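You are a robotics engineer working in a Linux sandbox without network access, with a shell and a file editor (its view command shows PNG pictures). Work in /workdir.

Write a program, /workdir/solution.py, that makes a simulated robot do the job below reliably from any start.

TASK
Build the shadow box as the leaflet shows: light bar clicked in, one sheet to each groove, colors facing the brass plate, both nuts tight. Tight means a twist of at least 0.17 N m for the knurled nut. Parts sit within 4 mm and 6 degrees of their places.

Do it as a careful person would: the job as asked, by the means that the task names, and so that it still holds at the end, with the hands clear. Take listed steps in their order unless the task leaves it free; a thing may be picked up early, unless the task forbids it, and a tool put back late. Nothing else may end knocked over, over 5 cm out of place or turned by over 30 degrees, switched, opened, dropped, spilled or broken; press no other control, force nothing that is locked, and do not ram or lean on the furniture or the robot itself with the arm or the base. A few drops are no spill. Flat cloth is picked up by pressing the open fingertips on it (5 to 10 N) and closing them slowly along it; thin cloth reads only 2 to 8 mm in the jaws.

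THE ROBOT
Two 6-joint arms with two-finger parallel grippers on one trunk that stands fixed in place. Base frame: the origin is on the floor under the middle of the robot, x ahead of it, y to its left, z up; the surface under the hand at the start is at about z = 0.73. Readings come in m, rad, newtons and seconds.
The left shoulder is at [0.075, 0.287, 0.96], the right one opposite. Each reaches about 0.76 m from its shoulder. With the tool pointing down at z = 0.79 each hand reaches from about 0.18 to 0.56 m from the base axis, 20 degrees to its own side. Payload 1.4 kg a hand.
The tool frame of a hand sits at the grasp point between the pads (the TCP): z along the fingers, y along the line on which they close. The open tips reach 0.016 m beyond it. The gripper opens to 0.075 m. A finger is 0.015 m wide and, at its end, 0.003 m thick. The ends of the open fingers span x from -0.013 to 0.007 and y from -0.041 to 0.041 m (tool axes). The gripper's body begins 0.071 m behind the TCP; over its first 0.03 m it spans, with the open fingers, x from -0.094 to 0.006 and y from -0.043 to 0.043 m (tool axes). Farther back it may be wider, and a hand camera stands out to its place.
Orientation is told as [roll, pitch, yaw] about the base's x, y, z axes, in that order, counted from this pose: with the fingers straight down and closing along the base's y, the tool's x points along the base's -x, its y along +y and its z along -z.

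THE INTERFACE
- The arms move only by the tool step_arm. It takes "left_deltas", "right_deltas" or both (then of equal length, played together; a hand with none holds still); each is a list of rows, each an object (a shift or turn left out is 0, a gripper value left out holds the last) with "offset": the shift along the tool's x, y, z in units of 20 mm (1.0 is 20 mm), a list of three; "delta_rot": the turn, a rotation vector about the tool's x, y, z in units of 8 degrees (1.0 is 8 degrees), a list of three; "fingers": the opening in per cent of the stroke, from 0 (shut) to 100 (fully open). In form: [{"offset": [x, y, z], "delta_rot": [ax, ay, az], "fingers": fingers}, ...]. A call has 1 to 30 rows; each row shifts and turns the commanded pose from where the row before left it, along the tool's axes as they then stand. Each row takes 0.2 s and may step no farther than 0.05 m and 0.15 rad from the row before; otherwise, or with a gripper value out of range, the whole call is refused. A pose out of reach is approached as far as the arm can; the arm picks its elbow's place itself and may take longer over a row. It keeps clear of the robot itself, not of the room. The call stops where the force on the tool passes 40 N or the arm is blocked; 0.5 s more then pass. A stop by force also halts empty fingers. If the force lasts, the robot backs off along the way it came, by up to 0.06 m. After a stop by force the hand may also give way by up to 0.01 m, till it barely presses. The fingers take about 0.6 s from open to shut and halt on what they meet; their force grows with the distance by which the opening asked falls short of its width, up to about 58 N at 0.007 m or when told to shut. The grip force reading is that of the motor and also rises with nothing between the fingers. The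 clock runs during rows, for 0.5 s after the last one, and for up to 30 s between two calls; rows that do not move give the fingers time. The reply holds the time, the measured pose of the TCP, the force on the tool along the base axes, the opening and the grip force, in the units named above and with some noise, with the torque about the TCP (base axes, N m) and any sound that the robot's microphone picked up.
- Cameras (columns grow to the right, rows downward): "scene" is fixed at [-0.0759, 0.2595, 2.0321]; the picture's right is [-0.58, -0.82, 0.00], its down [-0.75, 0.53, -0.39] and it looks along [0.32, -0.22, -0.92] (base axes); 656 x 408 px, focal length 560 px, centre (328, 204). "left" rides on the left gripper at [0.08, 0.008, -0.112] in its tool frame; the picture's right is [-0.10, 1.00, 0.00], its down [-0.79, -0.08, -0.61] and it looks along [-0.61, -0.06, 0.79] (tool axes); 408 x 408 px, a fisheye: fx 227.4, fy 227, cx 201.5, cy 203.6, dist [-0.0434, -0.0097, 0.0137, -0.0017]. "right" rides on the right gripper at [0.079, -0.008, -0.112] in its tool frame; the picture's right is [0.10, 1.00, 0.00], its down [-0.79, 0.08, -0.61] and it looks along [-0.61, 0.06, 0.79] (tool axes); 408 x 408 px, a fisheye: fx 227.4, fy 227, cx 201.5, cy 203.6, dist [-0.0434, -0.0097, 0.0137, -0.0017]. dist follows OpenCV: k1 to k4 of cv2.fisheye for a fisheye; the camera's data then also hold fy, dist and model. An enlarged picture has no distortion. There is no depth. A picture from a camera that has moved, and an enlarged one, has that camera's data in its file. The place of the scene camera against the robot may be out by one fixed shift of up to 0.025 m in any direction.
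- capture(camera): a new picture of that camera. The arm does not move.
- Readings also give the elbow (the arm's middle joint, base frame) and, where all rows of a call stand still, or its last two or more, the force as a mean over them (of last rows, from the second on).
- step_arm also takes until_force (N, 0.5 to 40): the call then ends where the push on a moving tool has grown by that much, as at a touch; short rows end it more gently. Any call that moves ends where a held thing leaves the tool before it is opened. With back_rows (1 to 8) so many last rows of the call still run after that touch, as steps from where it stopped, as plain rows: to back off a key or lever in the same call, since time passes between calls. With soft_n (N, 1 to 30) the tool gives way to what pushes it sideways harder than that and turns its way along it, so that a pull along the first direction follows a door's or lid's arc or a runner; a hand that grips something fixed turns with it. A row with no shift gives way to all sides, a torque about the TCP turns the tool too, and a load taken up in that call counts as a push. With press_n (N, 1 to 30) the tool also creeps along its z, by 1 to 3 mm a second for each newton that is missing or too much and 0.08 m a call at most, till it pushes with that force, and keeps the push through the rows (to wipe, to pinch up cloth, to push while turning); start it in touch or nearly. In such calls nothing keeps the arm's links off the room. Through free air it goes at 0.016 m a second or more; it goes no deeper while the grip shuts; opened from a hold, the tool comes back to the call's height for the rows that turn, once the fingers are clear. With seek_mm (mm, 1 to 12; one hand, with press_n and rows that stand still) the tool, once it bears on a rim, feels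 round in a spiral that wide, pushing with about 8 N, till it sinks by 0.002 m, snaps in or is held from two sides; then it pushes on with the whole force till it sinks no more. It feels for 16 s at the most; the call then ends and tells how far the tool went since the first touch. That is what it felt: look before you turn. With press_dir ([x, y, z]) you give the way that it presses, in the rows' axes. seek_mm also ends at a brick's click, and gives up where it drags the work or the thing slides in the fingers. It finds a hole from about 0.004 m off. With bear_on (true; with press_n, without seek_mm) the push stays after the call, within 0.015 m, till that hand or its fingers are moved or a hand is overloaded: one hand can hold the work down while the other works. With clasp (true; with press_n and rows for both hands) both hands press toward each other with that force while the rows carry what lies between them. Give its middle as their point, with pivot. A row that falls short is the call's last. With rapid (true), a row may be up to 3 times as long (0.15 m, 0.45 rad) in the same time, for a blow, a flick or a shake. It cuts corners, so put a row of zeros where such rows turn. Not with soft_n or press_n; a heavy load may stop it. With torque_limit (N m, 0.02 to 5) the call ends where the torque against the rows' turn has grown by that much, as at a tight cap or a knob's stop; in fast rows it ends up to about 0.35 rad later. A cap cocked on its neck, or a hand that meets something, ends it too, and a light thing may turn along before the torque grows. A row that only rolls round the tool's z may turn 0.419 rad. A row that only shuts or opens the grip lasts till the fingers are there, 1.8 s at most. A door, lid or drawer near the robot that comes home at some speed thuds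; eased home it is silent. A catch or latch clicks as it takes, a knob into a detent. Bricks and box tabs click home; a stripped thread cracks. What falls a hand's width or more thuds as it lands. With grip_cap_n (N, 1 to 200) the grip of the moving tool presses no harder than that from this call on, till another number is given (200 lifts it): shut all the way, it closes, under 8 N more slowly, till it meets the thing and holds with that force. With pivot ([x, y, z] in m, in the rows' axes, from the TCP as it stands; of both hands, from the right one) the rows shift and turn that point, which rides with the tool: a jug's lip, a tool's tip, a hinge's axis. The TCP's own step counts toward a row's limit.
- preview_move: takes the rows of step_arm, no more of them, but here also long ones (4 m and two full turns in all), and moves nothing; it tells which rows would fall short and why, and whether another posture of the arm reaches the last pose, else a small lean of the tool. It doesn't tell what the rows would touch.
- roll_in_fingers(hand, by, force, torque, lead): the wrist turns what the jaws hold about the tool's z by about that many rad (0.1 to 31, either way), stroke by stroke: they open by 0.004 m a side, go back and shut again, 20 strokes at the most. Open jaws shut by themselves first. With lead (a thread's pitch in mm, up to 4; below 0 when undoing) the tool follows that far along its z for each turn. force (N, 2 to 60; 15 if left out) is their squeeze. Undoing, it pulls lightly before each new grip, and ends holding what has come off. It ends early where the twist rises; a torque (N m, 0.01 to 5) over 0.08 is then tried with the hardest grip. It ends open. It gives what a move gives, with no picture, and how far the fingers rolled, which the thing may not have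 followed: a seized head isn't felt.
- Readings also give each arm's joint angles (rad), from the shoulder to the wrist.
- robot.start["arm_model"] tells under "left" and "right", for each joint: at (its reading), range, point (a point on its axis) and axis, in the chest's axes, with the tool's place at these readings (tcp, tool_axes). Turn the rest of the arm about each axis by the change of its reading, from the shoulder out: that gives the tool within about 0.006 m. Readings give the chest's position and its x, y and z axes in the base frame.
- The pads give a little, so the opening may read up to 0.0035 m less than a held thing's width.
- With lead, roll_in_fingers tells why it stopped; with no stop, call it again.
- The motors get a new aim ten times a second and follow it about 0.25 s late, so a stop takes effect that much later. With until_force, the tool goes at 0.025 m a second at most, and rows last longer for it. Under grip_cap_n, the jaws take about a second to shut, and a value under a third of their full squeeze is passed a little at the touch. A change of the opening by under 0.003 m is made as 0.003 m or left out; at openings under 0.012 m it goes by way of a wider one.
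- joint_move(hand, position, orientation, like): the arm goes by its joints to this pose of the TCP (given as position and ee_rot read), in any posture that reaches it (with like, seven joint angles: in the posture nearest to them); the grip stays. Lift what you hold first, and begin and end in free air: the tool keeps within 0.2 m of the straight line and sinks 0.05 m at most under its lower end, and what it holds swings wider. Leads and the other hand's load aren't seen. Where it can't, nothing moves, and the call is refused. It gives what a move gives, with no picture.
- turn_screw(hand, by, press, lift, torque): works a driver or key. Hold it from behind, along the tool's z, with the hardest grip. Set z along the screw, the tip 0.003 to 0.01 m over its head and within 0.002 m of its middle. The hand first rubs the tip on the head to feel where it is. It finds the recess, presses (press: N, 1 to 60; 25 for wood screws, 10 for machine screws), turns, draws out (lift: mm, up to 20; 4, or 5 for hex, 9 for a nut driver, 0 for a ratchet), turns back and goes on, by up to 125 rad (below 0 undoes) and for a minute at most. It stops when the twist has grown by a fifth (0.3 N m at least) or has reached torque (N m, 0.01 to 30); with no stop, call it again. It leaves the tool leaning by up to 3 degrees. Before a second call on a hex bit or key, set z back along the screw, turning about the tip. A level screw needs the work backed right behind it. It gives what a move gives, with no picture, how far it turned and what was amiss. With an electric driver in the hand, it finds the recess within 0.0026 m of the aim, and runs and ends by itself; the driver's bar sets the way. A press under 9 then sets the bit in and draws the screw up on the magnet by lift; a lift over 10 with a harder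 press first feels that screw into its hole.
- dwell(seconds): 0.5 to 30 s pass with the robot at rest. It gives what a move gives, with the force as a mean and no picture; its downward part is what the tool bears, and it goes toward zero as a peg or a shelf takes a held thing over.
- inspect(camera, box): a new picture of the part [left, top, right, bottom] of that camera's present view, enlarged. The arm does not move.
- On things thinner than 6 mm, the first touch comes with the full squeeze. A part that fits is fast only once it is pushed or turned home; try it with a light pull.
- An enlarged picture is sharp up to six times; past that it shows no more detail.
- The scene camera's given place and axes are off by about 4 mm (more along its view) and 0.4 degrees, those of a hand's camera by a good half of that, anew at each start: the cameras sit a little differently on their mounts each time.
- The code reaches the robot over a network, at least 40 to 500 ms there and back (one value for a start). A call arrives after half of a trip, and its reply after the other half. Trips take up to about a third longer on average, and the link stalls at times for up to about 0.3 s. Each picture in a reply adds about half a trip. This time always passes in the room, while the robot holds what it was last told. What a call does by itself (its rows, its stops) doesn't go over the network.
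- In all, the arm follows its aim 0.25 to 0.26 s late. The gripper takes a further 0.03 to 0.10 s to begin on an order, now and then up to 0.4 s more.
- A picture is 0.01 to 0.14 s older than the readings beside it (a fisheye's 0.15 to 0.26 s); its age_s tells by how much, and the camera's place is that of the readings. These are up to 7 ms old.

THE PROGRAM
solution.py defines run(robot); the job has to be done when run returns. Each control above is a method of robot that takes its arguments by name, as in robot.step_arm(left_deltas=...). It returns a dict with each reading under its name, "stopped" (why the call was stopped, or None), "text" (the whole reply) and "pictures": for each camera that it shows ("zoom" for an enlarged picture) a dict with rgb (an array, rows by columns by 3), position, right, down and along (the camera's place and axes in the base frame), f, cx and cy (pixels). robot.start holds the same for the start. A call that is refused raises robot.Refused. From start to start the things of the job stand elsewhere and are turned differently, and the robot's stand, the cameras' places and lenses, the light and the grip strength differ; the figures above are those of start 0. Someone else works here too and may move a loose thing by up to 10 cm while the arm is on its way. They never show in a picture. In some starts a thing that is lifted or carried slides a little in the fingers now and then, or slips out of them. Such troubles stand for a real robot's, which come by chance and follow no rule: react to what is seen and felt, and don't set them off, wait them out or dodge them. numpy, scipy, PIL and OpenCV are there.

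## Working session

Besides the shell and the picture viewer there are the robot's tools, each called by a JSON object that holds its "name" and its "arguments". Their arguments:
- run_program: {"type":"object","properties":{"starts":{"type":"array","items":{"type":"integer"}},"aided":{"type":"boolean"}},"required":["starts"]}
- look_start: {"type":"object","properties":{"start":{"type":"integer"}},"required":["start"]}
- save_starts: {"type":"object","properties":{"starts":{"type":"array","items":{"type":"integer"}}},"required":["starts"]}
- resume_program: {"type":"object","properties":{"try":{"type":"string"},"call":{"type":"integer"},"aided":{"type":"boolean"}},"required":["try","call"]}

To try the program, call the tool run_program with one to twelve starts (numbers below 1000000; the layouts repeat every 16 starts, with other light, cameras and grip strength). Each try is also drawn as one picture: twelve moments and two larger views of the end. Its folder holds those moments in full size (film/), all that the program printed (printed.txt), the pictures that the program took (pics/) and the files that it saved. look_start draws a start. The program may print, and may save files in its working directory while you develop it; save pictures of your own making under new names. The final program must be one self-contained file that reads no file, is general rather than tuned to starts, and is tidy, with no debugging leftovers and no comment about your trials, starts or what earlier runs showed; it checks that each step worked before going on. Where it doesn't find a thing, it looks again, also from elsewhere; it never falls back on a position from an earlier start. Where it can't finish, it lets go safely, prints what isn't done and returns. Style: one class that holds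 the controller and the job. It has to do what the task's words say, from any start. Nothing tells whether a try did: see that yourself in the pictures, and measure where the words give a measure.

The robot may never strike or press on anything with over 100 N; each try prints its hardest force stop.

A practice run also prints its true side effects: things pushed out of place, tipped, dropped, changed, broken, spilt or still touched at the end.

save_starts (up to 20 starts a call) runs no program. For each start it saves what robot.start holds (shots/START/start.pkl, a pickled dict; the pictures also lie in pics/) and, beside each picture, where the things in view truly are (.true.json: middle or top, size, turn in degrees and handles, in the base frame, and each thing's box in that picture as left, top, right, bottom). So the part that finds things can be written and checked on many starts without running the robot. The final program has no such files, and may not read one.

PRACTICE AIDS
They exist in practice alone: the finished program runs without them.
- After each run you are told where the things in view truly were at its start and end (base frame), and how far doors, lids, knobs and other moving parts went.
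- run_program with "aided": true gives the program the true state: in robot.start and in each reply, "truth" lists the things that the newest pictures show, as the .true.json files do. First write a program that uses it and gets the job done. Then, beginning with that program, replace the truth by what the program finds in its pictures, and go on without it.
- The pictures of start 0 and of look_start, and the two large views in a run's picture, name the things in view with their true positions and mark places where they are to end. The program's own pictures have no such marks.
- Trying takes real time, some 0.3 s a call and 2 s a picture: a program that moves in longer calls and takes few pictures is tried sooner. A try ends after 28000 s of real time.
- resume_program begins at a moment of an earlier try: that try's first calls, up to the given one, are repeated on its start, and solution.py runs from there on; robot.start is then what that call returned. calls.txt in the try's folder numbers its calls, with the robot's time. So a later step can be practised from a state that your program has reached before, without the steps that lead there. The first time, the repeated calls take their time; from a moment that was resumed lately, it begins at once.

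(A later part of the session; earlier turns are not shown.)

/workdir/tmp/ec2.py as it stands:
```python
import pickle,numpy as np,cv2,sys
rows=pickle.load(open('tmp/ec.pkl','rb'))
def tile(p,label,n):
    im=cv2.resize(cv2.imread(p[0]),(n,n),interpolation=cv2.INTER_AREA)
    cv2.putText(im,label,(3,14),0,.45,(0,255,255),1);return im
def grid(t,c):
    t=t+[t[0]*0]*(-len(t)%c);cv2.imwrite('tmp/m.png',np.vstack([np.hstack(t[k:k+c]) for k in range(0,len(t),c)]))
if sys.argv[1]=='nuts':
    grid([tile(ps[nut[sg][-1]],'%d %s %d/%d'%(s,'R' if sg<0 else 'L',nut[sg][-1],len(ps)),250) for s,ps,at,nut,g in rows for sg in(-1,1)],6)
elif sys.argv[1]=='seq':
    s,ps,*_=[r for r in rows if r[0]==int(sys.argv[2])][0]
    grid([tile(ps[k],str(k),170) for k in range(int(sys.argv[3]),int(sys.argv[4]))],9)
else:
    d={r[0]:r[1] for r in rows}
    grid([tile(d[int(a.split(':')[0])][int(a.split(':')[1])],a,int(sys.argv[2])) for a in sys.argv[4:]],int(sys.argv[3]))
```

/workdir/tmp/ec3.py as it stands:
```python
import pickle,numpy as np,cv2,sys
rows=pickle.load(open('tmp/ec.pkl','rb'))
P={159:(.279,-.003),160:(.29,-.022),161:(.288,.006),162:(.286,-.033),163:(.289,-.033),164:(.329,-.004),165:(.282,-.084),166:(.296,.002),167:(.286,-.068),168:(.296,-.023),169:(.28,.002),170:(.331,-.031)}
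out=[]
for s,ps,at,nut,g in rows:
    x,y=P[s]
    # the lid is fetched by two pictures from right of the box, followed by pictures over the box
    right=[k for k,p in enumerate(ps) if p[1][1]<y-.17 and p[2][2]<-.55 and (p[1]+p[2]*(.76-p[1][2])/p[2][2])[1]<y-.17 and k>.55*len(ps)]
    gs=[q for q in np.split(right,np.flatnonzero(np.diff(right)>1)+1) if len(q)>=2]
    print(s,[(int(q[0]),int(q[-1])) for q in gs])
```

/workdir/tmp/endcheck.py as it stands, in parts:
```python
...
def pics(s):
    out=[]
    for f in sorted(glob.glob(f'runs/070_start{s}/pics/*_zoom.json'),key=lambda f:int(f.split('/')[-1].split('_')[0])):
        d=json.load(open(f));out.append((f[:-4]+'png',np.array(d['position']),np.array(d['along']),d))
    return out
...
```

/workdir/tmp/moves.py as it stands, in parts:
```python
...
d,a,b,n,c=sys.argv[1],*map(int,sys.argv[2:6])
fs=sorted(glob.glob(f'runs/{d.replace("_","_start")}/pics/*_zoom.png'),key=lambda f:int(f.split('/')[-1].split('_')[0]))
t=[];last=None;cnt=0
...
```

View /workdir/tmp/m.png

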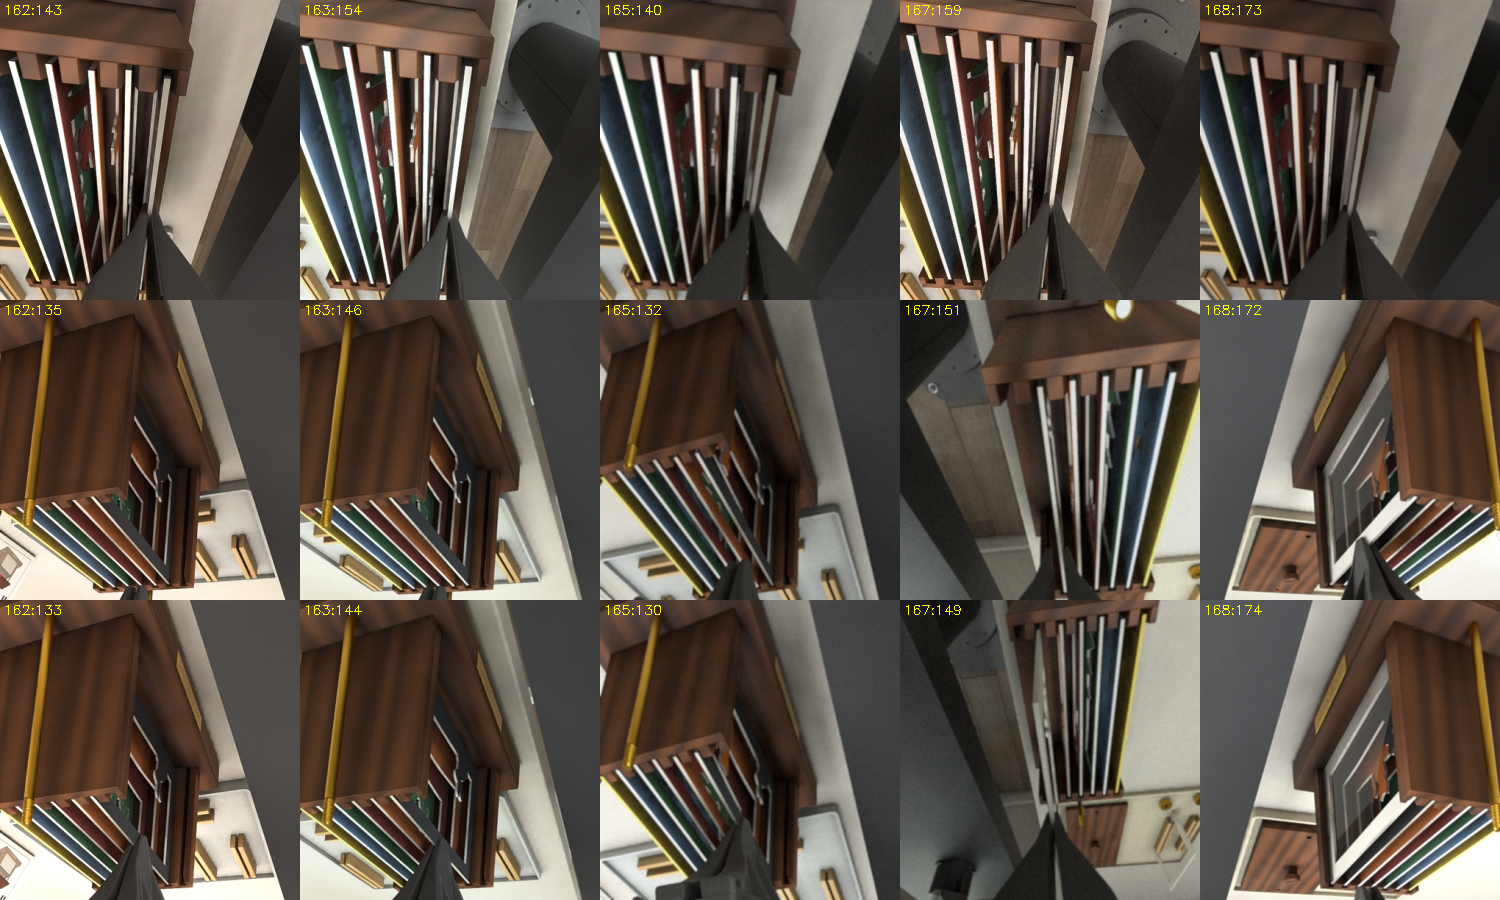

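```bash
cd /workdir && python3 tmp/ec2.py pick 215 7 162:{145..151} 169:{196..202} 169:{228..241}; for s in 162 169; do grep -n -B2 -A2 -i "left the\|stopped" runs/088_start$s/calls.txt | head; done; ls runs/088_start169/pics | grep zoom.png | sort -n | sed -n '194,242p' | tr '\n' ' ' | sed 's/_zoom.png//g'
```

```text
672 681 691 696 698 708 709 710 711 712 713 714 715 716 719 720 721 722 723 724 725 726 729 730 731 732 733 734 735 736 737 738 739 740 741 742 743 744 745 747 748 749 750 751 755 759 761 769 771 
```

View /workdir/tmp/m.png

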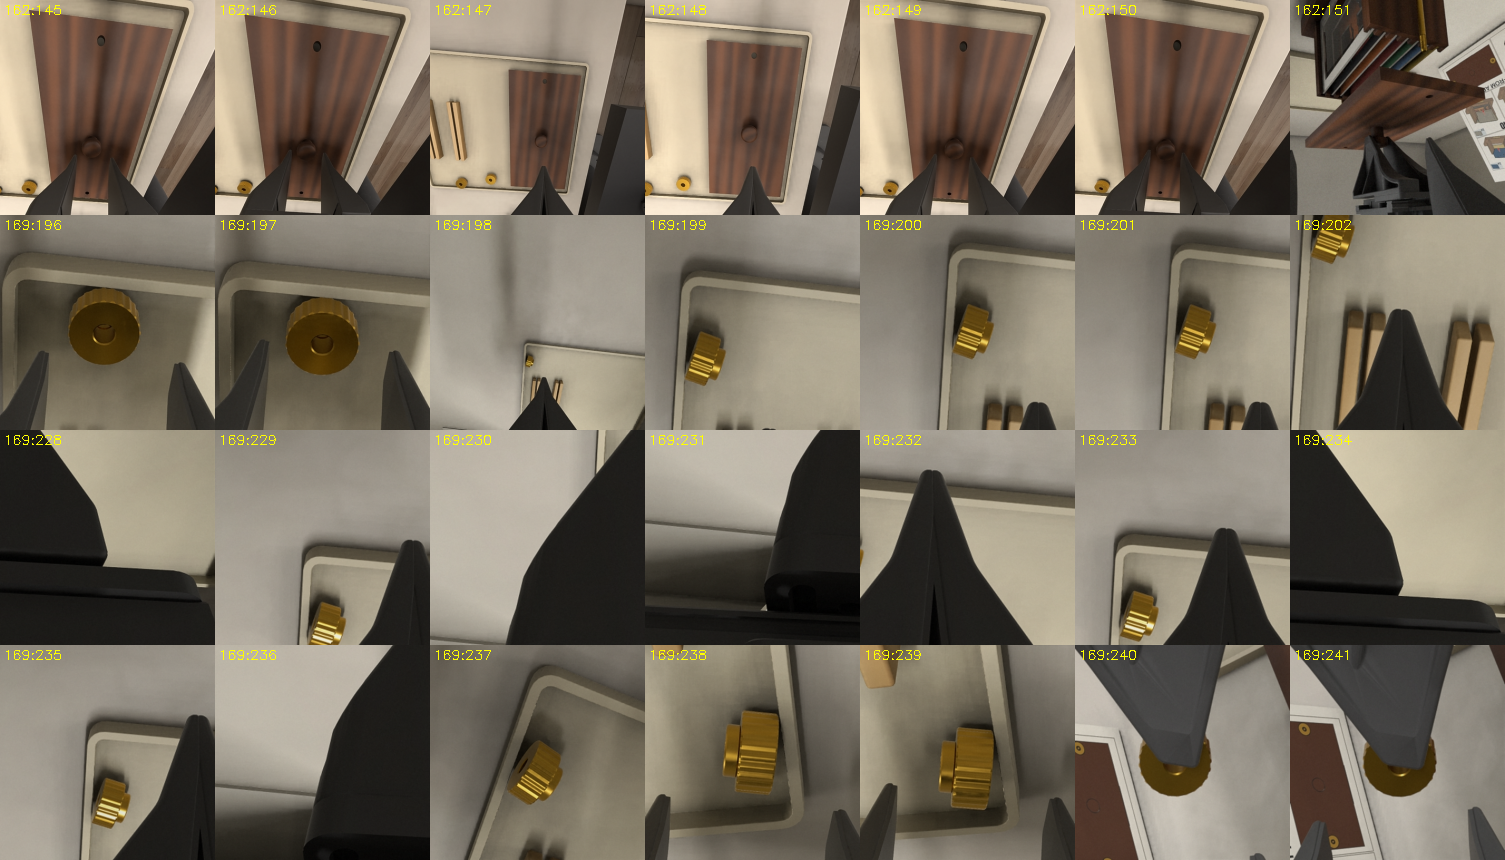

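```bash
cd /workdir && python3 tmp/ec2.py pick 190 8 161:{156..158} 161:{162..163} 163:{163..165} 163:{173..174} 168:{198..200} 168:{210..211} 168:163 168:{164..167} 167:{76..83} 167:{186..189}
```

```text
(no output)
```

View /workdir/tmp/m.png

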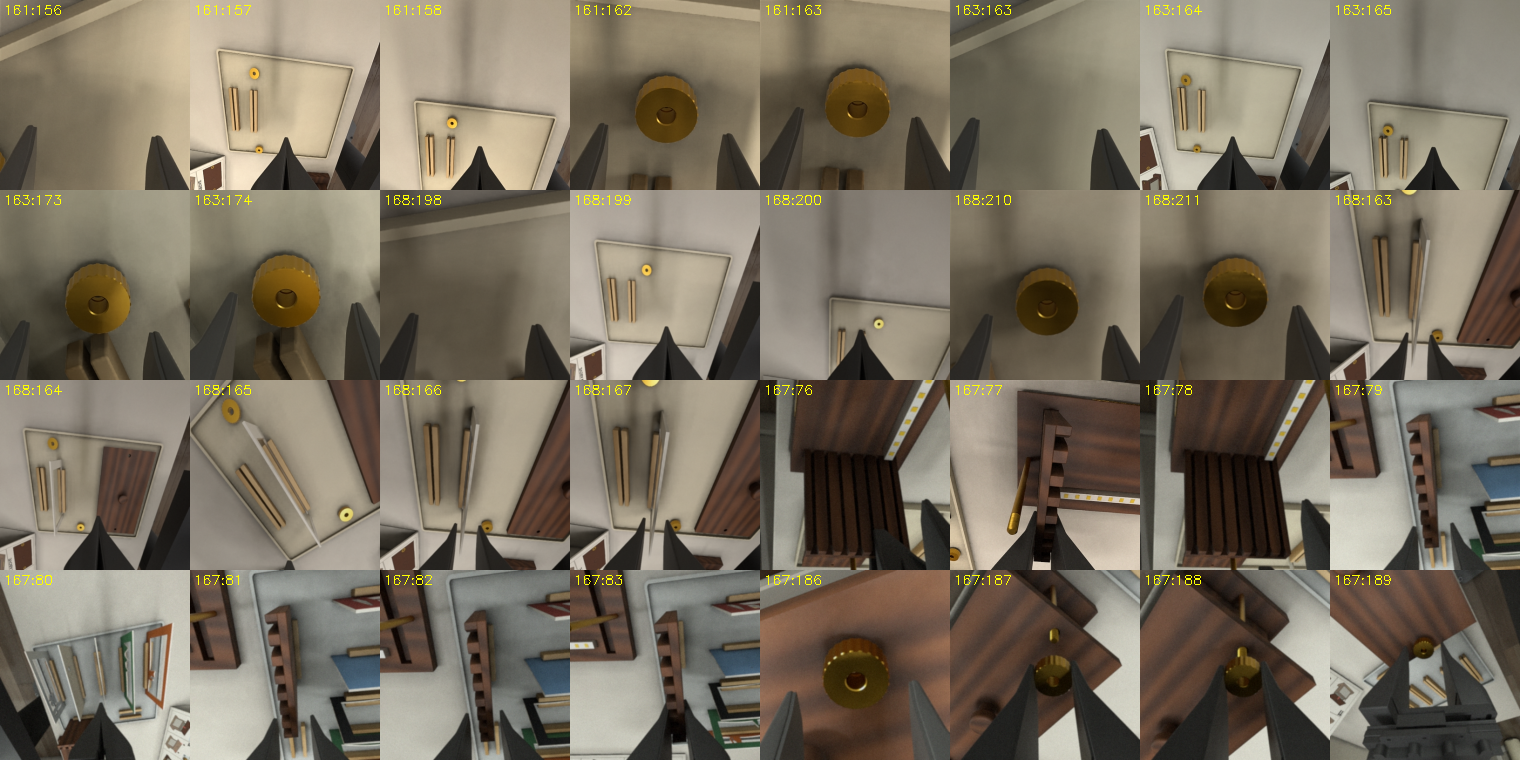

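{"name": "run_program", "arguments": {"starts": [171,172,173,174,175,176,177,178,179,180,181,182]}}

```text
start 171: the program ran to its end; ended at 1608 s after 860 calls; force stops 0; side effects: none; picture: runs/089_start171/film.png
truly, at the start (base frame, m): shadow box plinth middle [0.46, 0.08, 0.813], turned -168.0 degrees; grooved side middle [0.381, 0.257, 0.801], turned -90.0 degrees; grooved side middle [0.531, 0.258, 0.801], turned -90.0 degrees; rabbit paper-cut middle [0.457, 0.39, 0.791], turned -90.0 degrees; cat paper-cut middle [0.582, 0.391, 0.791], turned -90.0 degrees; squirrel paper-cut middle [0.334, 0.39, 0.791], turned -90.0 degrees; fir paper-cut middle [0.519, 0.391, 0.791], turned -90.0 degrees; moon paper-cut middle [0.395, 0.39, 0.791], turned -90.0 degrees; front pane middle [0.539, -0.25, 0.791], turned -90.0 degrees; back board middle [0.589, -0.25, 0.791], turned -90.0 degrees; shadow box lid middle [0.377, -0.25, 0.753], turned -90.0 degrees; light bar middle [0.484, -0.25, 0.744], turned -90.0 degrees; knurled nut middle [0.467, -0.145, 0.742], turned 157.0 degrees; knurled nut middle [0.513, -0.355, 0.742], turned 90.0 degrees; woodwork tray middle [0.46, -0.25, 0.742], turned -90.0 degrees; paper-cut tray middle [0.456, 0.352, 0.742], turned -90.0 degrees
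truly, at the end (base frame, m): shadow box plinth middle [0.325, 0.034, 0.813], turned -89.0 degrees; grooved side middle [0.324, 0.112, 0.805], turned -89.0 degrees; grooved side middle [0.326, -0.044, 0.805], turned 91.0 degrees; rabbit paper-cut middle [0.297, 0.031, 0.813], turned -89.0 degrees; cat paper-cut middle [0.311, 0.033, 0.813], turned -89.0 degrees; squirrel paper-cut middle [0.325, 0.033, 0.813], turned -89.0 degrees; fir paper-cut middle [0.339, 0.035, 0.813], turned -89.0 degrees; moon paper-cut middle [0.353, 0.035, 0.813], turned -89.0 degrees; back board middle [0.367, 0.036, 0.813], turned -89.0 degrees; shadow box lid middle [0.324, 0.034, 0.889], turned -89.0 degrees; knurled nut middle [0.323, 0.133, 0.89], turned 124.0 degrees; knurled nut middle [0.327, -0.065, 0.89], turned 60.0 degrees; paper-cut tray middle [0.452, 0.351, 0.742], turned -91.0 degrees; woodwork tray middle [0.456, -0.248, 0.742], turned -90.0 degrees
The shadow box is built.

start 172: the program ran to its end; ended at 1942 s after 984 calls; force stops 0; side effects: none; picture: runs/089_start172/film.png
truly, at the start (base frame, m): shadow box plinth middle [0.488, -0.068, 0.813], turned 166.0 degrees; grooved side middle [0.435, 0.145, 0.801], turned -90.0 degrees; grooved side middle [0.585, 0.145, 0.801], turned -90.0 degrees; rabbit paper-cut middle [0.512, 0.278, 0.791], turned -90.0 degrees; cat paper-cut middle [0.636, 0.278, 0.791], turned -90.0 degrees; squirrel paper-cut middle [0.388, 0.278, 0.791], turned -90.0 degrees; fir paper-cut middle [0.574, 0.278, 0.791], turned -90.0 degrees; moon paper-cut middle [0.449, 0.278, 0.791], turned -90.0 degrees; front pane middle [0.589, -0.35, 0.791], turned -90.0 degrees; back board middle [0.639, -0.35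, 0.791], turned -90.0 degrees; shadow box lid middle [0.427, -0.35, 0.753], turned -90.0 degrees; light bar middle [0.534, -0.35, 0.744], turned -90.0 degrees; knurled nut middle [0.534, -0.249, 0.742], turned 90.0 degrees; knurled nut middle [0.608, -0.455, 0.742], turned 126.0 degrees; woodwork tray middle [0.51, -0.35, 0.742], turned -90.0 degrees; paper-cut tray middle [0.51, 0.24, 0.742], turned -90.0 degrees
truly, at the end (base frame, m): shadow box plinth middle [0.381, -0.03, 0.813], turned -90.0 degrees; grooved side middle [0.381, 0.048, 0.805], turned -90.0 degrees; grooved side middle [0.381, -0.107, 0.805], turned 90.0 degrees; rabbit paper-cut middle [0.354, -0.03, 0.813], turned -90.0 degrees; cat paper-cut middle [0.368, -0.031, 0.813], turned -90.0 degrees; squirrel paper-cut middle [0.381, -0.029, 0.813], turned -90.0 degrees; fir paper-cut middle [0.396, -0.032, 0.813], turned -90.0 degrees; moon paper-cut middle [0.41, -0.031, 0.813], turned -90.0 degrees; front pane middle [0.339, -0.029, 0.813], turned -90.0 degrees; back board middle [0.423, -0.029, 0.813], turned -90.0 degrees; shadow box lid middle [0.381, -0.03, 0.889], turned -90.0 degrees; knurled nut middle [0.381, -0.129, 0.89], turned 90.0 degrees; knurled nut middle [0.382, 0.069, 0.89], turned 132.0 degrees; woodwork tray middle [0.507, -0.355, 0.742], turned -90.0 degrees
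The shadow box is built.

start 173: the program ran to its end; ended at 1563 s after 756 calls; force stops 0; side effects: none; picture: runs/089_start173/film.png
truly, at the start (base frame, m): shadow box plinth middle [0.424, -0.09, 0.813], turned -104.0 degrees; grooved side middle [0.335, 0.095, 0.801], turned -90.0 degrees; grooved side middle [0.485, 0.095, 0.801], turned -90.0 degrees; rabbit paper-cut middle [0.412, 0.228, 0.791], turned -90.0 degrees; cat paper-cut middle [0.536, 0.228, 0.791], turned -90.0 degrees; squirrel paper-cut middle [0.288, 0.228, 0.791], turned -90.0 degrees; fir paper-cut middle [0.474, 0.228, 0.791], turned -90.0 degrees; moon paper-cut middle [0.349, 0.228, 0.791], turned -90.0 degrees; front pane middle [0.489, -0.4, 0.791], turned -90.0 degrees; back board middle [0.539, -0.4, 0.791], turned -90.0 degrees; shadow box lid middle [0.327, -0.4, 0.753], turned -90.0 degrees; light bar middle [0.434, -0.4, 0.744], turned -90.0 degrees; knurled nut middle [0.43, -0.289, 0.742], turned 80.0 degrees; knurled nut middle [0.456, -0.489, 0.742], turned 117.0 degrees; woodwork tray middle [0.41, -0.4, 0.742], turned -90.0 degrees; paper-cut tray middle [0.41, 0.19, 0.742], turned -90.0 degrees
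truly, at the end (base frame, m): shadow box plinth middle [0.289, -0.08, 0.813], turned -89.0 degrees; grooved side middle [0.288, -0.002, 0.805], turned -89.0 degrees; grooved side middle [0.29, -0.158, 0.805], turned 91.0 degrees; rabbit paper-cut middle [0.261, -0.08, 0.813], turned -89.0 degrees; cat paper-cut middle [0.276, -0.083, 0.813], turned -89.0 degrees; squirrel paper-cut middle [0.289, -0.081, 0.813], turned -89.0 degrees; fir paper-cut middle [0.303, -0.08, 0.813], turned -89.0 degrees; moon paper-cut middle [0.318, -0.081, 0.813], turned -89.0 degrees; front pane middle [0.247, -0.079, 0.813], turned -89.0 degrees; shadow box lid middle [0.289, -0.081, 0.889], turned -89.0 degrees; knurled nut middle [0.288, 0.019, 0.89], turned -27.0 degrees; knurled nut middle [0.291, -0.179, 0.89], turned 66.0 degrees; woodwork tray middle [0.41, -0.4, 0.742], turned -90.0 degrees; paper-cut tray middle [0.41, 0.19, 0.742], turned -90.0 degrees
The shadow box is built.

start 174: the program ran to its end; ended at 1436 s after 747 calls; force stops 0; side effects: none; picture: runs/089_start174/film.png
truly, at the start (base frame, m): shadow box plinth middle [0.379, -0.006, 0.813], turned 175.0 degrees; grooved side middle [0.284, 0.189, 0.801], turned -89.0 degrees; grooved side middle [0.434, 0.192, 0.801], turned -89.0 degrees; rabbit paper-cut middle [0.359, 0.323, 0.791], turned -89.0 degrees; cat paper-cut middle [0.483, 0.326, 0.791], turned -89.0 degrees; squirrel paper-cut middle [0.235, 0.32, 0.791], turned -89.0 degrees; fir paper-cut middle [0.421, 0.324, 0.791], turned -89.0 degrees; moon paper-cut middle [0.296, 0.322, 0.791], turned -89.0 degrees; front pane middle [0.433, -0.289, 0.791], turned -90.0 degrees; back board middle [0.483, -0.289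, 0.791], turned -90.0 degrees; shadow box lid middle [0.271, -0.289, 0.753], turned -90.0 degrees; light bar middle [0.378, -0.289, 0.744], turned -90.0 degrees; knurled nut middle [0.43, -0.178, 0.742], turned 145.0 degrees; knurled nut middle [0.378, -0.39, 0.742], turned 90.0 degrees; woodwork tray middle [0.354, -0.289, 0.742], turned -90.0 degrees; paper-cut tray middle [0.357, 0.285, 0.742], turned -89.0 degrees
truly, at the end (base frame, m): shadow box plinth middle [0.287, 0.001, 0.813], turned -91.0 degrees; grooved side middle [0.288, 0.079, 0.805], turned -91.0 degrees; grooved side middle [0.286, -0.077, 0.805], turned 89.0 degrees; rabbit paper-cut middle [0.259, 0.0, 0.813], turned -91.0 degrees; cat paper-cut middle [0.273, 0.001, 0.813], turned -91.0 degrees; squirrel paper-cut middle [0.287, 0.001, 0.813], turned -91.0 degrees; fir paper-cut middle [0.301, 0.002, 0.813], turned -91.0 degrees; moon paper-cut middle [0.315, 0.001, 0.813], turned -91.0 degrees; front pane middle [0.246, 0.004, 0.813], turned -91.0 degrees; shadow box lid middle [0.287, 0.001, 0.889], turned -91.0 degrees; knurled nut middle [0.288, 0.1, 0.89], turned 76.0 degrees; knurled nut middle [0.286, -0.098, 0.89], turned 35.0 degrees; paper-cut tray middle [0.357, 0.285, 0.742], turned -89.0 degrees; woodwork tray middle [0.354, -0.289, 0.742], turned -90.0 degrees
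The shadow box is built.

start 175: the program ran to its end; ended at 1439 s after 758 calls; force stops 0; side effects: none; picture: runs/089_start175/film.png
truly, at the start (base frame, m): shadow box plinth middle [0.366, -0.026, 0.813], turned -83.0 degrees; grooved side middle [0.285, 0.195, 0.801], turned -90.0 degrees; grooved side middle [0.435, 0.195, 0.801], turned -90.0 degrees; rabbit paper-cut middle [0.362, 0.328, 0.791], turned -90.0 degrees; cat paper-cut middle [0.486, 0.328, 0.791], turned -90.0 degrees; squirrel paper-cut middle [0.238, 0.328, 0.791], turned -90.0 degrees; fir paper-cut middle [0.424, 0.328, 0.791], turned -90.0 degrees; moon paper-cut middle [0.299, 0.328, 0.791], turned -90.0 degrees; front pane middle [0.434, -0.296, 0.791], turned -89.0 degrees; back board middle [0.484, -0.295, 0.791], turned -89.0 degrees; shadow box lid middle [0.271, -0.298, 0.753], turned -89.0 degrees; light bar middle [0.378, -0.297, 0.744], turned -89.0 degrees; knurled nut middle [0.395, -0.194, 0.742], turned 5.0 degrees; knurled nut middle [0.38, -0.398, 0.742], turned 91.0 degrees; woodwork tray middle [0.354, -0.297, 0.742], turned -89.0 degrees; paper-cut tray middle [0.36, 0.29, 0.742], turned -90.0 degrees
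truly, at the end (base frame, m): shadow box plinth middle [0.273, -0.003, 0.813], turned -92.0 degrees; grooved side middle [0.276, 0.075, 0.805], turned -92.0 degrees; grooved side middle [0.27, -0.081, 0.805], turned 88.0 degrees; rabbit paper-cut middle [0.245, -0.004, 0.813], turned -92.0 degrees; cat paper-cut middle [0.258, -0.001, 0.813], turned -92.0 degrees; squirrel paper-cut middle [0.273, -0.003, 0.813], turned -92.0 degrees; fir paper-cut middle [0.287, -0.003, 0.813], turned -92.0 degrees; moon paper-cut middle [0.301, -0.005, 0.813], turned -92.0 degrees; front pane middle [0.23, -0.003, 0.813], turned -92.0 degrees; shadow box lid middle [0.273, -0.004, 0.889], turned -92.0 degrees; knurled nut middle [0.277, 0.096, 0.89], turned -38.0 degrees; paper-cut tray middle [0.36, 0.29, 0.742], turned -90.0 degrees; woodwork tray middle [0.354, -0.297, 0.742], turned -89.0 degrees
The shadow box is built.

start 176: the program ran to its end; ended at 1923 s after 836 calls; force stops 0; side effects: none; picture: runs/089_start176/film.png
truly, at the start (base frame, m): shadow box plinth middle [0.324, -0.066, 0.813], turned -170.0 degrees; grooved side middle [0.235, 0.145, 0.801], turned -90.0 degrees; grooved side middle [0.385, 0.145, 0.801], turned -90.0 degrees; rabbit paper-cut middle [0.312, 0.278, 0.791], turned -90.0 degrees; cat paper-cut middle [0.436, 0.278, 0.791], turned -90.0 degrees; squirrel paper-cut middle [0.188, 0.278, 0.791], turned -90.0 degrees; fir paper-cut middle [0.374, 0.278, 0.791], turned -90.0 degrees; moon paper-cut middle [0.249, 0.278, 0.791], turned -90.0 degrees; front pane middle [0.385, -0.33, 0.791], turned -92.0 degrees; back board middle [0.433, -0.332, 0.791], turned -92.0 degrees; shadow box lid middle [0.222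, -0.324, 0.753], turned -92.0 degrees; light bar middle [0.329, -0.328, 0.744], turned -92.0 degrees; knurled nut middle [0.333, -0.227, 0.742], turned 88.0 degrees; knurled nut middle [0.326, -0.429, 0.742], turned 88.0 degrees; woodwork tray middle [0.305, -0.327, 0.742], turned -92.0 degrees; paper-cut tray middle [0.31, 0.24, 0.742], turned -90.0 degrees
truly, at the end (base frame, m): shadow box plinth middle [0.296, -0.025, 0.813], turned -88.0 degrees; grooved side middle [0.3, -0.103, 0.805], turned 92.0 degrees; rabbit paper-cut middle [0.268, -0.026, 0.813], turned -87.0 degrees; front pane middle [0.254, -0.025, 0.813], turned -87.0 degrees; shadow box lid middle [0.296, -0.025, 0.889], turned -87.0 degrees; knurled nut middle [0.3, -0.124, 0.89], turned 40.0 degrees; knurled nut middle [0.292, 0.074, 0.89], turned 7.0 degrees; woodwork tray middle [0.305, -0.327, 0.742], turned -92.0 degrees; paper-cut tray middle [0.338, 0.238, 0.742], turned -88.0 degrees
Setback: the fingers have missed the paper tray.
Setback: the right nut is not where it was.
The shadow box is built.

start 177: the program ran to its end; ended at 1478 s after 782 calls; force stops 0; side effects: none; picture: runs/089_start177/film.png
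truly, at the start (base frame, m): shadow box plinth middle [0.403, -0.03, 0.813], turned 25.0 degrees; grooved side middle [0.332, 0.209, 0.801], turned -87.0 degrees; grooved side middle [0.482, 0.217, 0.801], turned -87.0 degrees; rabbit paper-cut middle [0.402, 0.346, 0.791], turned -87.0 degrees; cat paper-cut middle [0.526, 0.353, 0.791], turned -87.0 degrees; squirrel paper-cut middle [0.278, 0.339, 0.791], turned -87.0 degrees; fir paper-cut middle [0.464, 0.349, 0.791], turned -87.0 degrees; moon paper-cut middle [0.339, 0.343, 0.791], turned -87.0 degrees; front pane middle [0.486, -0.3, 0.791], turned -90.0 degrees; back board middle [0.536, -0.3, 0.791], turned -90.0 degrees; shadow box lid middle [0.327, -0.3, 0.753], turned -90.0 degrees; light bar middle [0.434, -0.3, 0.744], turned -90.0 degrees; knurled nut middle [0.473, -0.186, 0.742], turned -141.0 degrees; knurled nut middle [0.434, -0.401, 0.742], turned 90.0 degrees; paper-cut tray middle [0.402, 0.308, 0.742], turned -87.0 degrees; woodwork tray middle [0.41, -0.3, 0.742], turned -90.0 degrees
truly, at the end (base frame, m): shadow box plinth middle [0.283, 0.005, 0.813], turned -89.0 degrees; grooved side middle [0.281, 0.083, 0.805], turned -89.0 degrees; grooved side middle [0.284, -0.073, 0.805], turned 91.0 degrees; rabbit paper-cut middle [0.255, 0.005, 0.813], turned -89.0 degrees; cat paper-cut middle [0.269, 0.004, 0.813], turned -89.0 degrees; squirrel paper-cut middle [0.283, 0.006, 0.813], turned -89.0 degrees; fir paper-cut middle [0.296, 0.006, 0.813], turned -89.0 degrees; moon paper-cut middle [0.311, 0.006, 0.813], turned -89.0 degrees; shadow box lid middle [0.282, 0.006, 0.889], turned -89.0 degrees; knurled nut middle [0.281, 0.104, 0.89], turned 166.0 degrees; knurled nut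 middle [0.284, -0.094, 0.89], turned 4.0 degrees; paper-cut tray middle [0.402, 0.308, 0.742], turned -87.0 degrees; woodwork tray middle [0.41, -0.3, 0.742], turned -90.0 degrees
The shadow box is built.

start 178: the program ran to its end; ended at 1761 s after 772 calls; force stops 0; side effects: none; picture: runs/089_start178/film.png
truly, at the start (base frame, m): shadow box plinth middle [0.332, -0.071, 0.813], turned -37.0 degrees; grooved side middle [0.285, 0.145, 0.801], turned -90.0 degrees; grooved side middle [0.435, 0.145, 0.801], turned -90.0 degrees; rabbit paper-cut middle [0.362, 0.278, 0.791], turned -90.0 degrees; cat paper-cut middle [0.486, 0.278, 0.791], turned -90.0 degrees; squirrel paper-cut middle [0.238, 0.278, 0.791], turned -90.0 degrees; fir paper-cut middle [0.424, 0.278, 0.791], turned -90.0 degrees; moon paper-cut middle [0.299, 0.278, 0.791], turned -90.0 degrees; front pane middle [0.431, -0.354, 0.791], turned -89.0 degrees; back board middle [0.481, -0.353, 0.791], turned -89.0 degrees; shadow box lid middle [0.272, -0.356, 0.753], turned -89.0 degrees; light bar middle [0.379, -0.355, 0.744], turned -89.0 degrees; knurled nut middle [0.44, -0.239, 0.742], turned 106.0 degrees; knurled nut middle [0.373, -0.256, 0.742], turned -40.0 degrees; woodwork tray middle [0.355, -0.355, 0.742], turned -89.0 degrees; paper-cut tray middle [0.36, 0.24, 0.742], turned -90.0 degrees
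truly, at the end (base frame, m): shadow box plinth middle [0.289, -0.034, 0.813], turned -93.0 degrees; grooved side middle [0.292, 0.044, 0.805], turned -93.0 degrees; grooved side middle [0.285, -0.112, 0.805], turned 87.0 degrees; rabbit paper-cut middle [0.26, -0.031, 0.813], turned -93.0 degrees; cat paper-cut middle [0.274, -0.034, 0.813], turned -93.0 degrees; squirrel paper-cut middle [0.289, -0.035, 0.813], turned -93.0 degrees; fir paper-cut middle [0.302, -0.036, 0.813], turned -93.0 degrees; moon paper-cut middle [0.317, -0.035, 0.813], turned -93.0 degrees; front pane middle [0.246, -0.032, 0.813], turned -93.0 degrees; shadow box lid middle [0.288, -0.033, 0.889], turned -93.0 degrees; knurled nut middle [0.293, 0.065, 0.89], turned -19.0 degrees; knurled nut middle [0.284, -0.133, 0.89], turned -88.0 degrees; woodwork tray middle [0.355, -0.355, 0.742], turned -89.0 degrees; paper-cut tray middle [0.36, 0.24, 0.742], turned -90.0 degrees
The shadow box is built.

start 179: the program ran to its end; ended at 1748 s after 895 calls; force stops 0; side effects: none; picture: runs/089_start179/film.png
truly, at the start (base frame, m): shadow box plinth middle [0.367, -0.042, 0.813], turned 25.0 degrees; grooved side middle [0.335, 0.145, 0.801], turned -90.0 degrees; grooved side middle [0.485, 0.145, 0.801], turned -90.0 degrees; rabbit paper-cut middle [0.412, 0.278, 0.791], turned -90.0 degrees; cat paper-cut middle [0.536, 0.278, 0.791], turned -90.0 degrees; squirrel paper-cut middle [0.288, 0.278, 0.791], turned -90.0 degrees; fir paper-cut middle [0.474, 0.278, 0.791], turned -90.0 degrees; moon paper-cut middle [0.349, 0.278, 0.791], turned -90.0 degrees; front pane middle [0.489, -0.35, 0.791], turned -90.0 degrees; back board middle [0.539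, -0.35, 0.791], turned -90.0 degrees; shadow box lid middle [0.327, -0.35, 0.753], turned -90.0 degrees; light bar middle [0.434, -0.35, 0.744], turned -90.0 degrees; knurled nut middle [0.503, -0.236, 0.742], turned -97.0 degrees; knurled nut middle [0.434, -0.451, 0.742], turned 90.0 degrees; paper-cut tray middle [0.41, 0.24, 0.742], turned -90.0 degrees; woodwork tray middle [0.41, -0.35, 0.742], turned -90.0 degrees
truly, at the end (base frame, m): shadow box plinth middle [0.286, -0.034, 0.813], turned -89.0 degrees; grooved side middle [0.286, 0.044, 0.805], turned -89.0 degrees; grooved side middle [0.287, -0.112, 0.805], turned 91.0 degrees; rabbit paper-cut middle [0.258, -0.035, 0.813], turned -89.0 degrees; front pane middle [0.245, -0.034, 0.813], turned -90.0 degrees; shadow box lid middle [0.287, -0.033, 0.889], turned -89.0 degrees; knurled nut middle [0.285, 0.065, 0.89], turned 155.0 degrees; knurled nut middle [0.287, -0.133, 0.89], turned 20.0 degrees; woodwork tray middle [0.41, -0.35, 0.742], turned -90.0 degrees; paper-cut tray middle [0.41, 0.24, 0.742], turned -90.0 degrees
Setback: the right arm has stopped: stopped in row 11 (right hand): the held thing left the tool; the commanded pose is now the measured one.
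Setback: the left arm has stopped: stopped in row 8 (left hand): the held thing left the tool; the commanded pose is now the measured one.
The shadow box is built.

start 180: the program ran to its end; ended at 1842 s after 840 calls; force stops 0; side effects: none; picture: runs/089_start180/film.png
truly, at the start (base frame, m): shadow box plinth middle [0.405, 0.002, 0.813], turned 42.0 degrees; grooved side middle [0.385, 0.195, 0.801], turned -90.0 degrees; grooved side middle [0.535, 0.195, 0.801], turned -90.0 degrees; rabbit paper-cut middle [0.462, 0.328, 0.791], turned -90.0 degrees; cat paper-cut middle [0.586, 0.328, 0.791], turned -90.0 degrees; squirrel paper-cut middle [0.338, 0.328, 0.791], turned -90.0 degrees; fir paper-cut middle [0.524, 0.328, 0.791], turned -90.0 degrees; moon paper-cut middle [0.399, 0.328, 0.791], turned -90.0 degrees; front pane middle [0.537, -0.3, 0.791], turned -90.0 degrees; back board middle [0.587, -0.3, 0.791], turned -90.0 degrees; shadow box lid middle [0.377, -0.3, 0.753], turned -90.0 degrees; light bar middle [0.484, -0.3, 0.744], turned -90.0 degrees; knurled nut middle [0.499, -0.186, 0.742], turned -105.0 degrees; knurled nut middle [0.484, -0.401, 0.742], turned 90.0 degrees; woodwork tray middle [0.46, -0.3, 0.742], turned -90.0 degrees; paper-cut tray middle [0.46, 0.29, 0.742], turned -90.0 degrees
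truly, at the end (base frame, m): shadow box plinth middle [0.331, -0.003, 0.813], turned -90.0 degrees; grooved side middle [0.332, 0.075, 0.805], turned -90.0 degrees; grooved side middle [0.331, -0.081, 0.805], turned 90.0 degrees; rabbit paper-cut middle [0.303, -0.002, 0.813], turned -90.0 degrees; cat paper-cut middle [0.318, -0.003, 0.813], turned -90.0 degrees; squirrel paper-cut middle [0.331, -0.003, 0.813], turned -90.0 degrees; fir paper-cut middle [0.346, -0.003, 0.813], turned -90.0 degrees; moon paper-cut middle [0.359, -0.001, 0.813], turned -90.0 degrees; front pane middle [0.289, -0.004, 0.813], turned -90.0 degrees; back board middle [0.373, -0.002, 0.813], turned -90.0 degrees; shadow box lid middle [0.331, -0.003, 0.889], turned -90.0 degrees; knurled nut middle [0.332, 0.096, 0.89], turned -71.0 degrees; knurled nut middle [0.33, -0.102, 0.89], turned 76.0 degrees; paper-cut tray middle [0.461, 0.29, 0.742], turned -90.0 degrees; woodwork tray middle [0.456, -0.299, 0.742], turned -89.0 degrees
The shadow box is built.

start 181: the program ran to its end; ended at 1527 s after 761 calls; force stops 0; side effects: none; picture: runs/089_start181/film.png
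truly, at the start (base frame, m): shadow box plinth middle [0.32, -0.131, 0.813], turned -32.0 degrees; grooved side middle [0.285, 0.095, 0.801], turned -90.0 degrees; grooved side middle [0.435, 0.095, 0.801], turned -90.0 degrees; rabbit paper-cut middle [0.362, 0.228, 0.791], turned -90.0 degrees; cat paper-cut middle [0.486, 0.228, 0.791], turned -90.0 degrees; squirrel paper-cut middle [0.238, 0.228, 0.791], turned -90.0 degrees; fir paper-cut middle [0.424, 0.228, 0.791], turned -90.0 degrees; moon paper-cut middle [0.299, 0.228, 0.791], turned -90.0 degrees; front pane middle [0.436, -0.4, 0.791], turned -90.0 degrees; back board middle [0.486, -0.4, 0.791], turned -90.0 degrees; shadow box lid middle [0.277, -0.4, 0.753], turned -90.0 degrees; light bar middle [0.384, -0.4, 0.744], turned -90.0 degrees; knurled nut middle [0.384, -0.299, 0.742], turned 90.0 degrees; knurled nut middle [0.375, -0.514, 0.742], turned 14.0 degrees; woodwork tray middle [0.36, -0.4, 0.742], turned -90.0 degrees; paper-cut tray middle [0.36, 0.19, 0.742], turned -90.0 degrees
truly, at the end (base frame, m): shadow box plinth middle [0.28, -0.083, 0.813], turned -90.0 degrees; grooved side middle [0.279, -0.005, 0.805], turned -90.0 degrees; grooved side middle [0.281, -0.161, 0.805], turned 90.0 degrees; rabbit paper-cut middle [0.252, -0.083, 0.813], turned -90.0 degrees; cat paper-cut middle [0.266, -0.083, 0.813], turned -90.0 degrees; squirrel paper-cut middle [0.28, -0.082, 0.813], turned -90.0 degrees; fir paper-cut middle [0.294, -0.083, 0.813], turned -90.0 degrees; moon paper-cut middle [0.308, -0.082, 0.813], turned -90.0 degrees; front pane middle [0.238, -0.084, 0.813], turned -90.0 degrees; shadow box lid middle [0.28, -0.084, 0.889], turned -90.0 degrees; knurled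 nut middle [0.281, -0.182, 0.89], turned 35.0 degrees; knurled nut middle [0.279, 0.016, 0.89], turned 54.0 degrees; woodwork tray middle [0.36, -0.4, 0.742], turned -90.0 degrees; paper-cut tray middle [0.36, 0.19, 0.742], turned -90.0 degrees
The shadow box is built.

start 182: the program ran to its end; ended at 1719 s after 915 calls; force stops 0; side effects: none; picture: runs/089_start182/film.png
truly, at the start (base frame, m): shadow box plinth middle [0.401, 0.011, 0.813], turned -28.0 degrees; grooved side middle [0.335, 0.195, 0.801], turned -90.0 degrees; grooved side middle [0.485, 0.195, 0.801], turned -90.0 degrees; rabbit paper-cut middle [0.412, 0.328, 0.791], turned -90.0 degrees; cat paper-cut middle [0.536, 0.328, 0.791], turned -90.0 degrees; squirrel paper-cut middle [0.288, 0.328, 0.791], turned -90.0 degrees; fir paper-cut middle [0.474, 0.328, 0.791], turned -90.0 degrees; moon paper-cut middle [0.349, 0.328, 0.791], turned -90.0 degrees; front pane middle [0.487, -0.3, 0.791], turned -89.0 degrees; back board middle [0.537, -0.299, 0.791], turned -89.0 degrees; shadow box lid middle [0.325, -0.304, 0.753], turned -89.0 degrees; light bar middle [0.432, -0.301, 0.744], turned -89.0 degrees; knurled nut middle [0.469, -0.193, 0.742], turned -141.0 degrees; knurled nut middle [0.434, -0.402, 0.742], turned 91.0 degrees; woodwork tray middle [0.408, -0.302, 0.742], turned -89.0 degrees; paper-cut tray middle [0.41, 0.29, 0.742], turned -90.0 degrees
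truly, at the end (base frame, m): shadow box plinth middle [0.314, -0.004, 0.813], turned -95.0 degrees; grooved side middle [0.32, 0.074, 0.805], turned -94.0 degrees; grooved side middle [0.308, -0.081, 0.805], turned 85.0 degrees; rabbit paper-cut middle [0.286, -0.002, 0.813], turned -94.0 degrees; cat paper-cut middle [0.3, -0.002, 0.813], turned -94.0 degrees; squirrel paper-cut middle [0.314, -0.003, 0.813], turned -94.0 degrees; fir paper-cut middle [0.328, -0.007, 0.813], turned -94.0 degrees; moon paper-cut middle [0.342, -0.006, 0.813], turned -94.0 degrees; front pane middle [0.272, 0.001, 0.813], turned -94.0 degrees; shadow box lid middle [0.313, -0.004, 0.889], turned -94.0 degrees; knurled nut middle [0.322, 0.095, 0.89], turned -54.0 degrees; knurled nut middle [0.306, -0.102, 0.89], turned 55.0 degrees; woodwork tray middle [0.408, -0.302, 0.742], turned -89.0 degrees; paper-cut tray middle [0.41, 0.29, 0.742], turned -90.0 degrees
The shadow box is built.
```

```bash
cd /workdir && cmp solution.py tmp/final_088.py && cmp solution.py runs/089_start182/solution.py && cmp solution.py runs/088_start159/solution.py && echo "solution.py is the tested file"
PP='P={171:(.325,.034),172:(.381,-.03),173:(.289,-.08),174:(.287,.001),175:(.273,-.003),176:(.296,-.025),177:(.283,.005),178:(.289,-.034),179:(.286,-.034),180:(.331,-.003),181:(.28,-.083),182:(.314,-.004)}'
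sed -e "s/^P=.*/$PP/" -e 's/070_start/089_start/' tmp/endcheck.py > tmp/endcheck89.py && python3 tmp/endcheck89.py $(seq 171 182) > /dev/null && sed -i "s/^P=.*/$PP/" tmp/ec3.py && python3 tmp/ec3.py && python3 tmp/ec2.py nuts
```

```text
solution.py is the tested file
171 [(172, 173), (179, 180), (219, 221)]
172 [(163, 164), (170, 171), (184, 185), (214, 216)]
173 [(130, 131), (139, 140), (146, 147), (160, 161)]
174 [(137, 138), (144, 145)]
175 [(138, 139), (145, 146)]
176 [(140, 141), (149, 150), (156, 157), (166, 167), (183, 184)]
177 [(144, 145), (151, 152)]
178 [(142, 143), (151, 152), (158, 159), (172, 173)]
179 [(200, 201), (204, 205), (212, 214)]
180 [(149, 150), (156, 157), (196, 198)]
181 [(132, 133), (141, 142), (148, 149), (162, 163)]
182 [(149, 150), (156, 157)]
```

View /workdir/tmp/m.png

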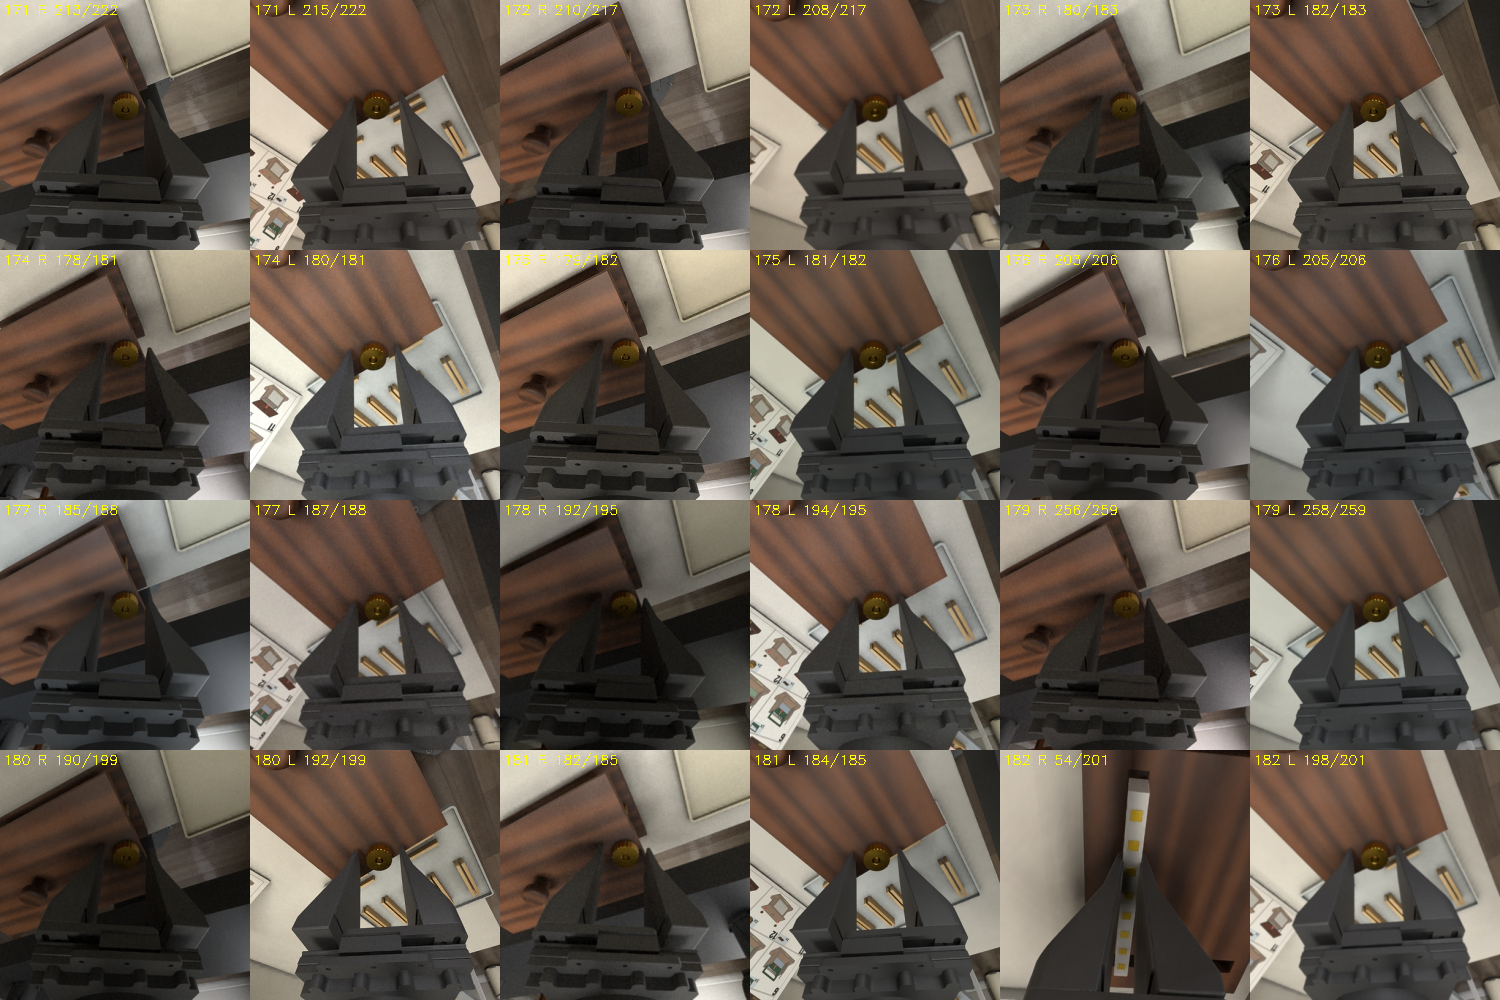

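```bash
cd /workdir && python3 tmp/ec2.py pick 250 6 171:{170..171} 172:{161..162} 173:{137..138} 174:{135..136} 175:{136..137} 176:{147..148} 177:{142..143} 178:{149..150} 179:{202..203} 180:{147..148} 181:{139..140} 182:{147..148} && cp tmp/m.png tmp/m_sheets.png && python3 tmp/ec2.py pick 190 8 182:{177..200} && cp tmp/m.png tmp/m_182.png
```

```text
(no output)
```

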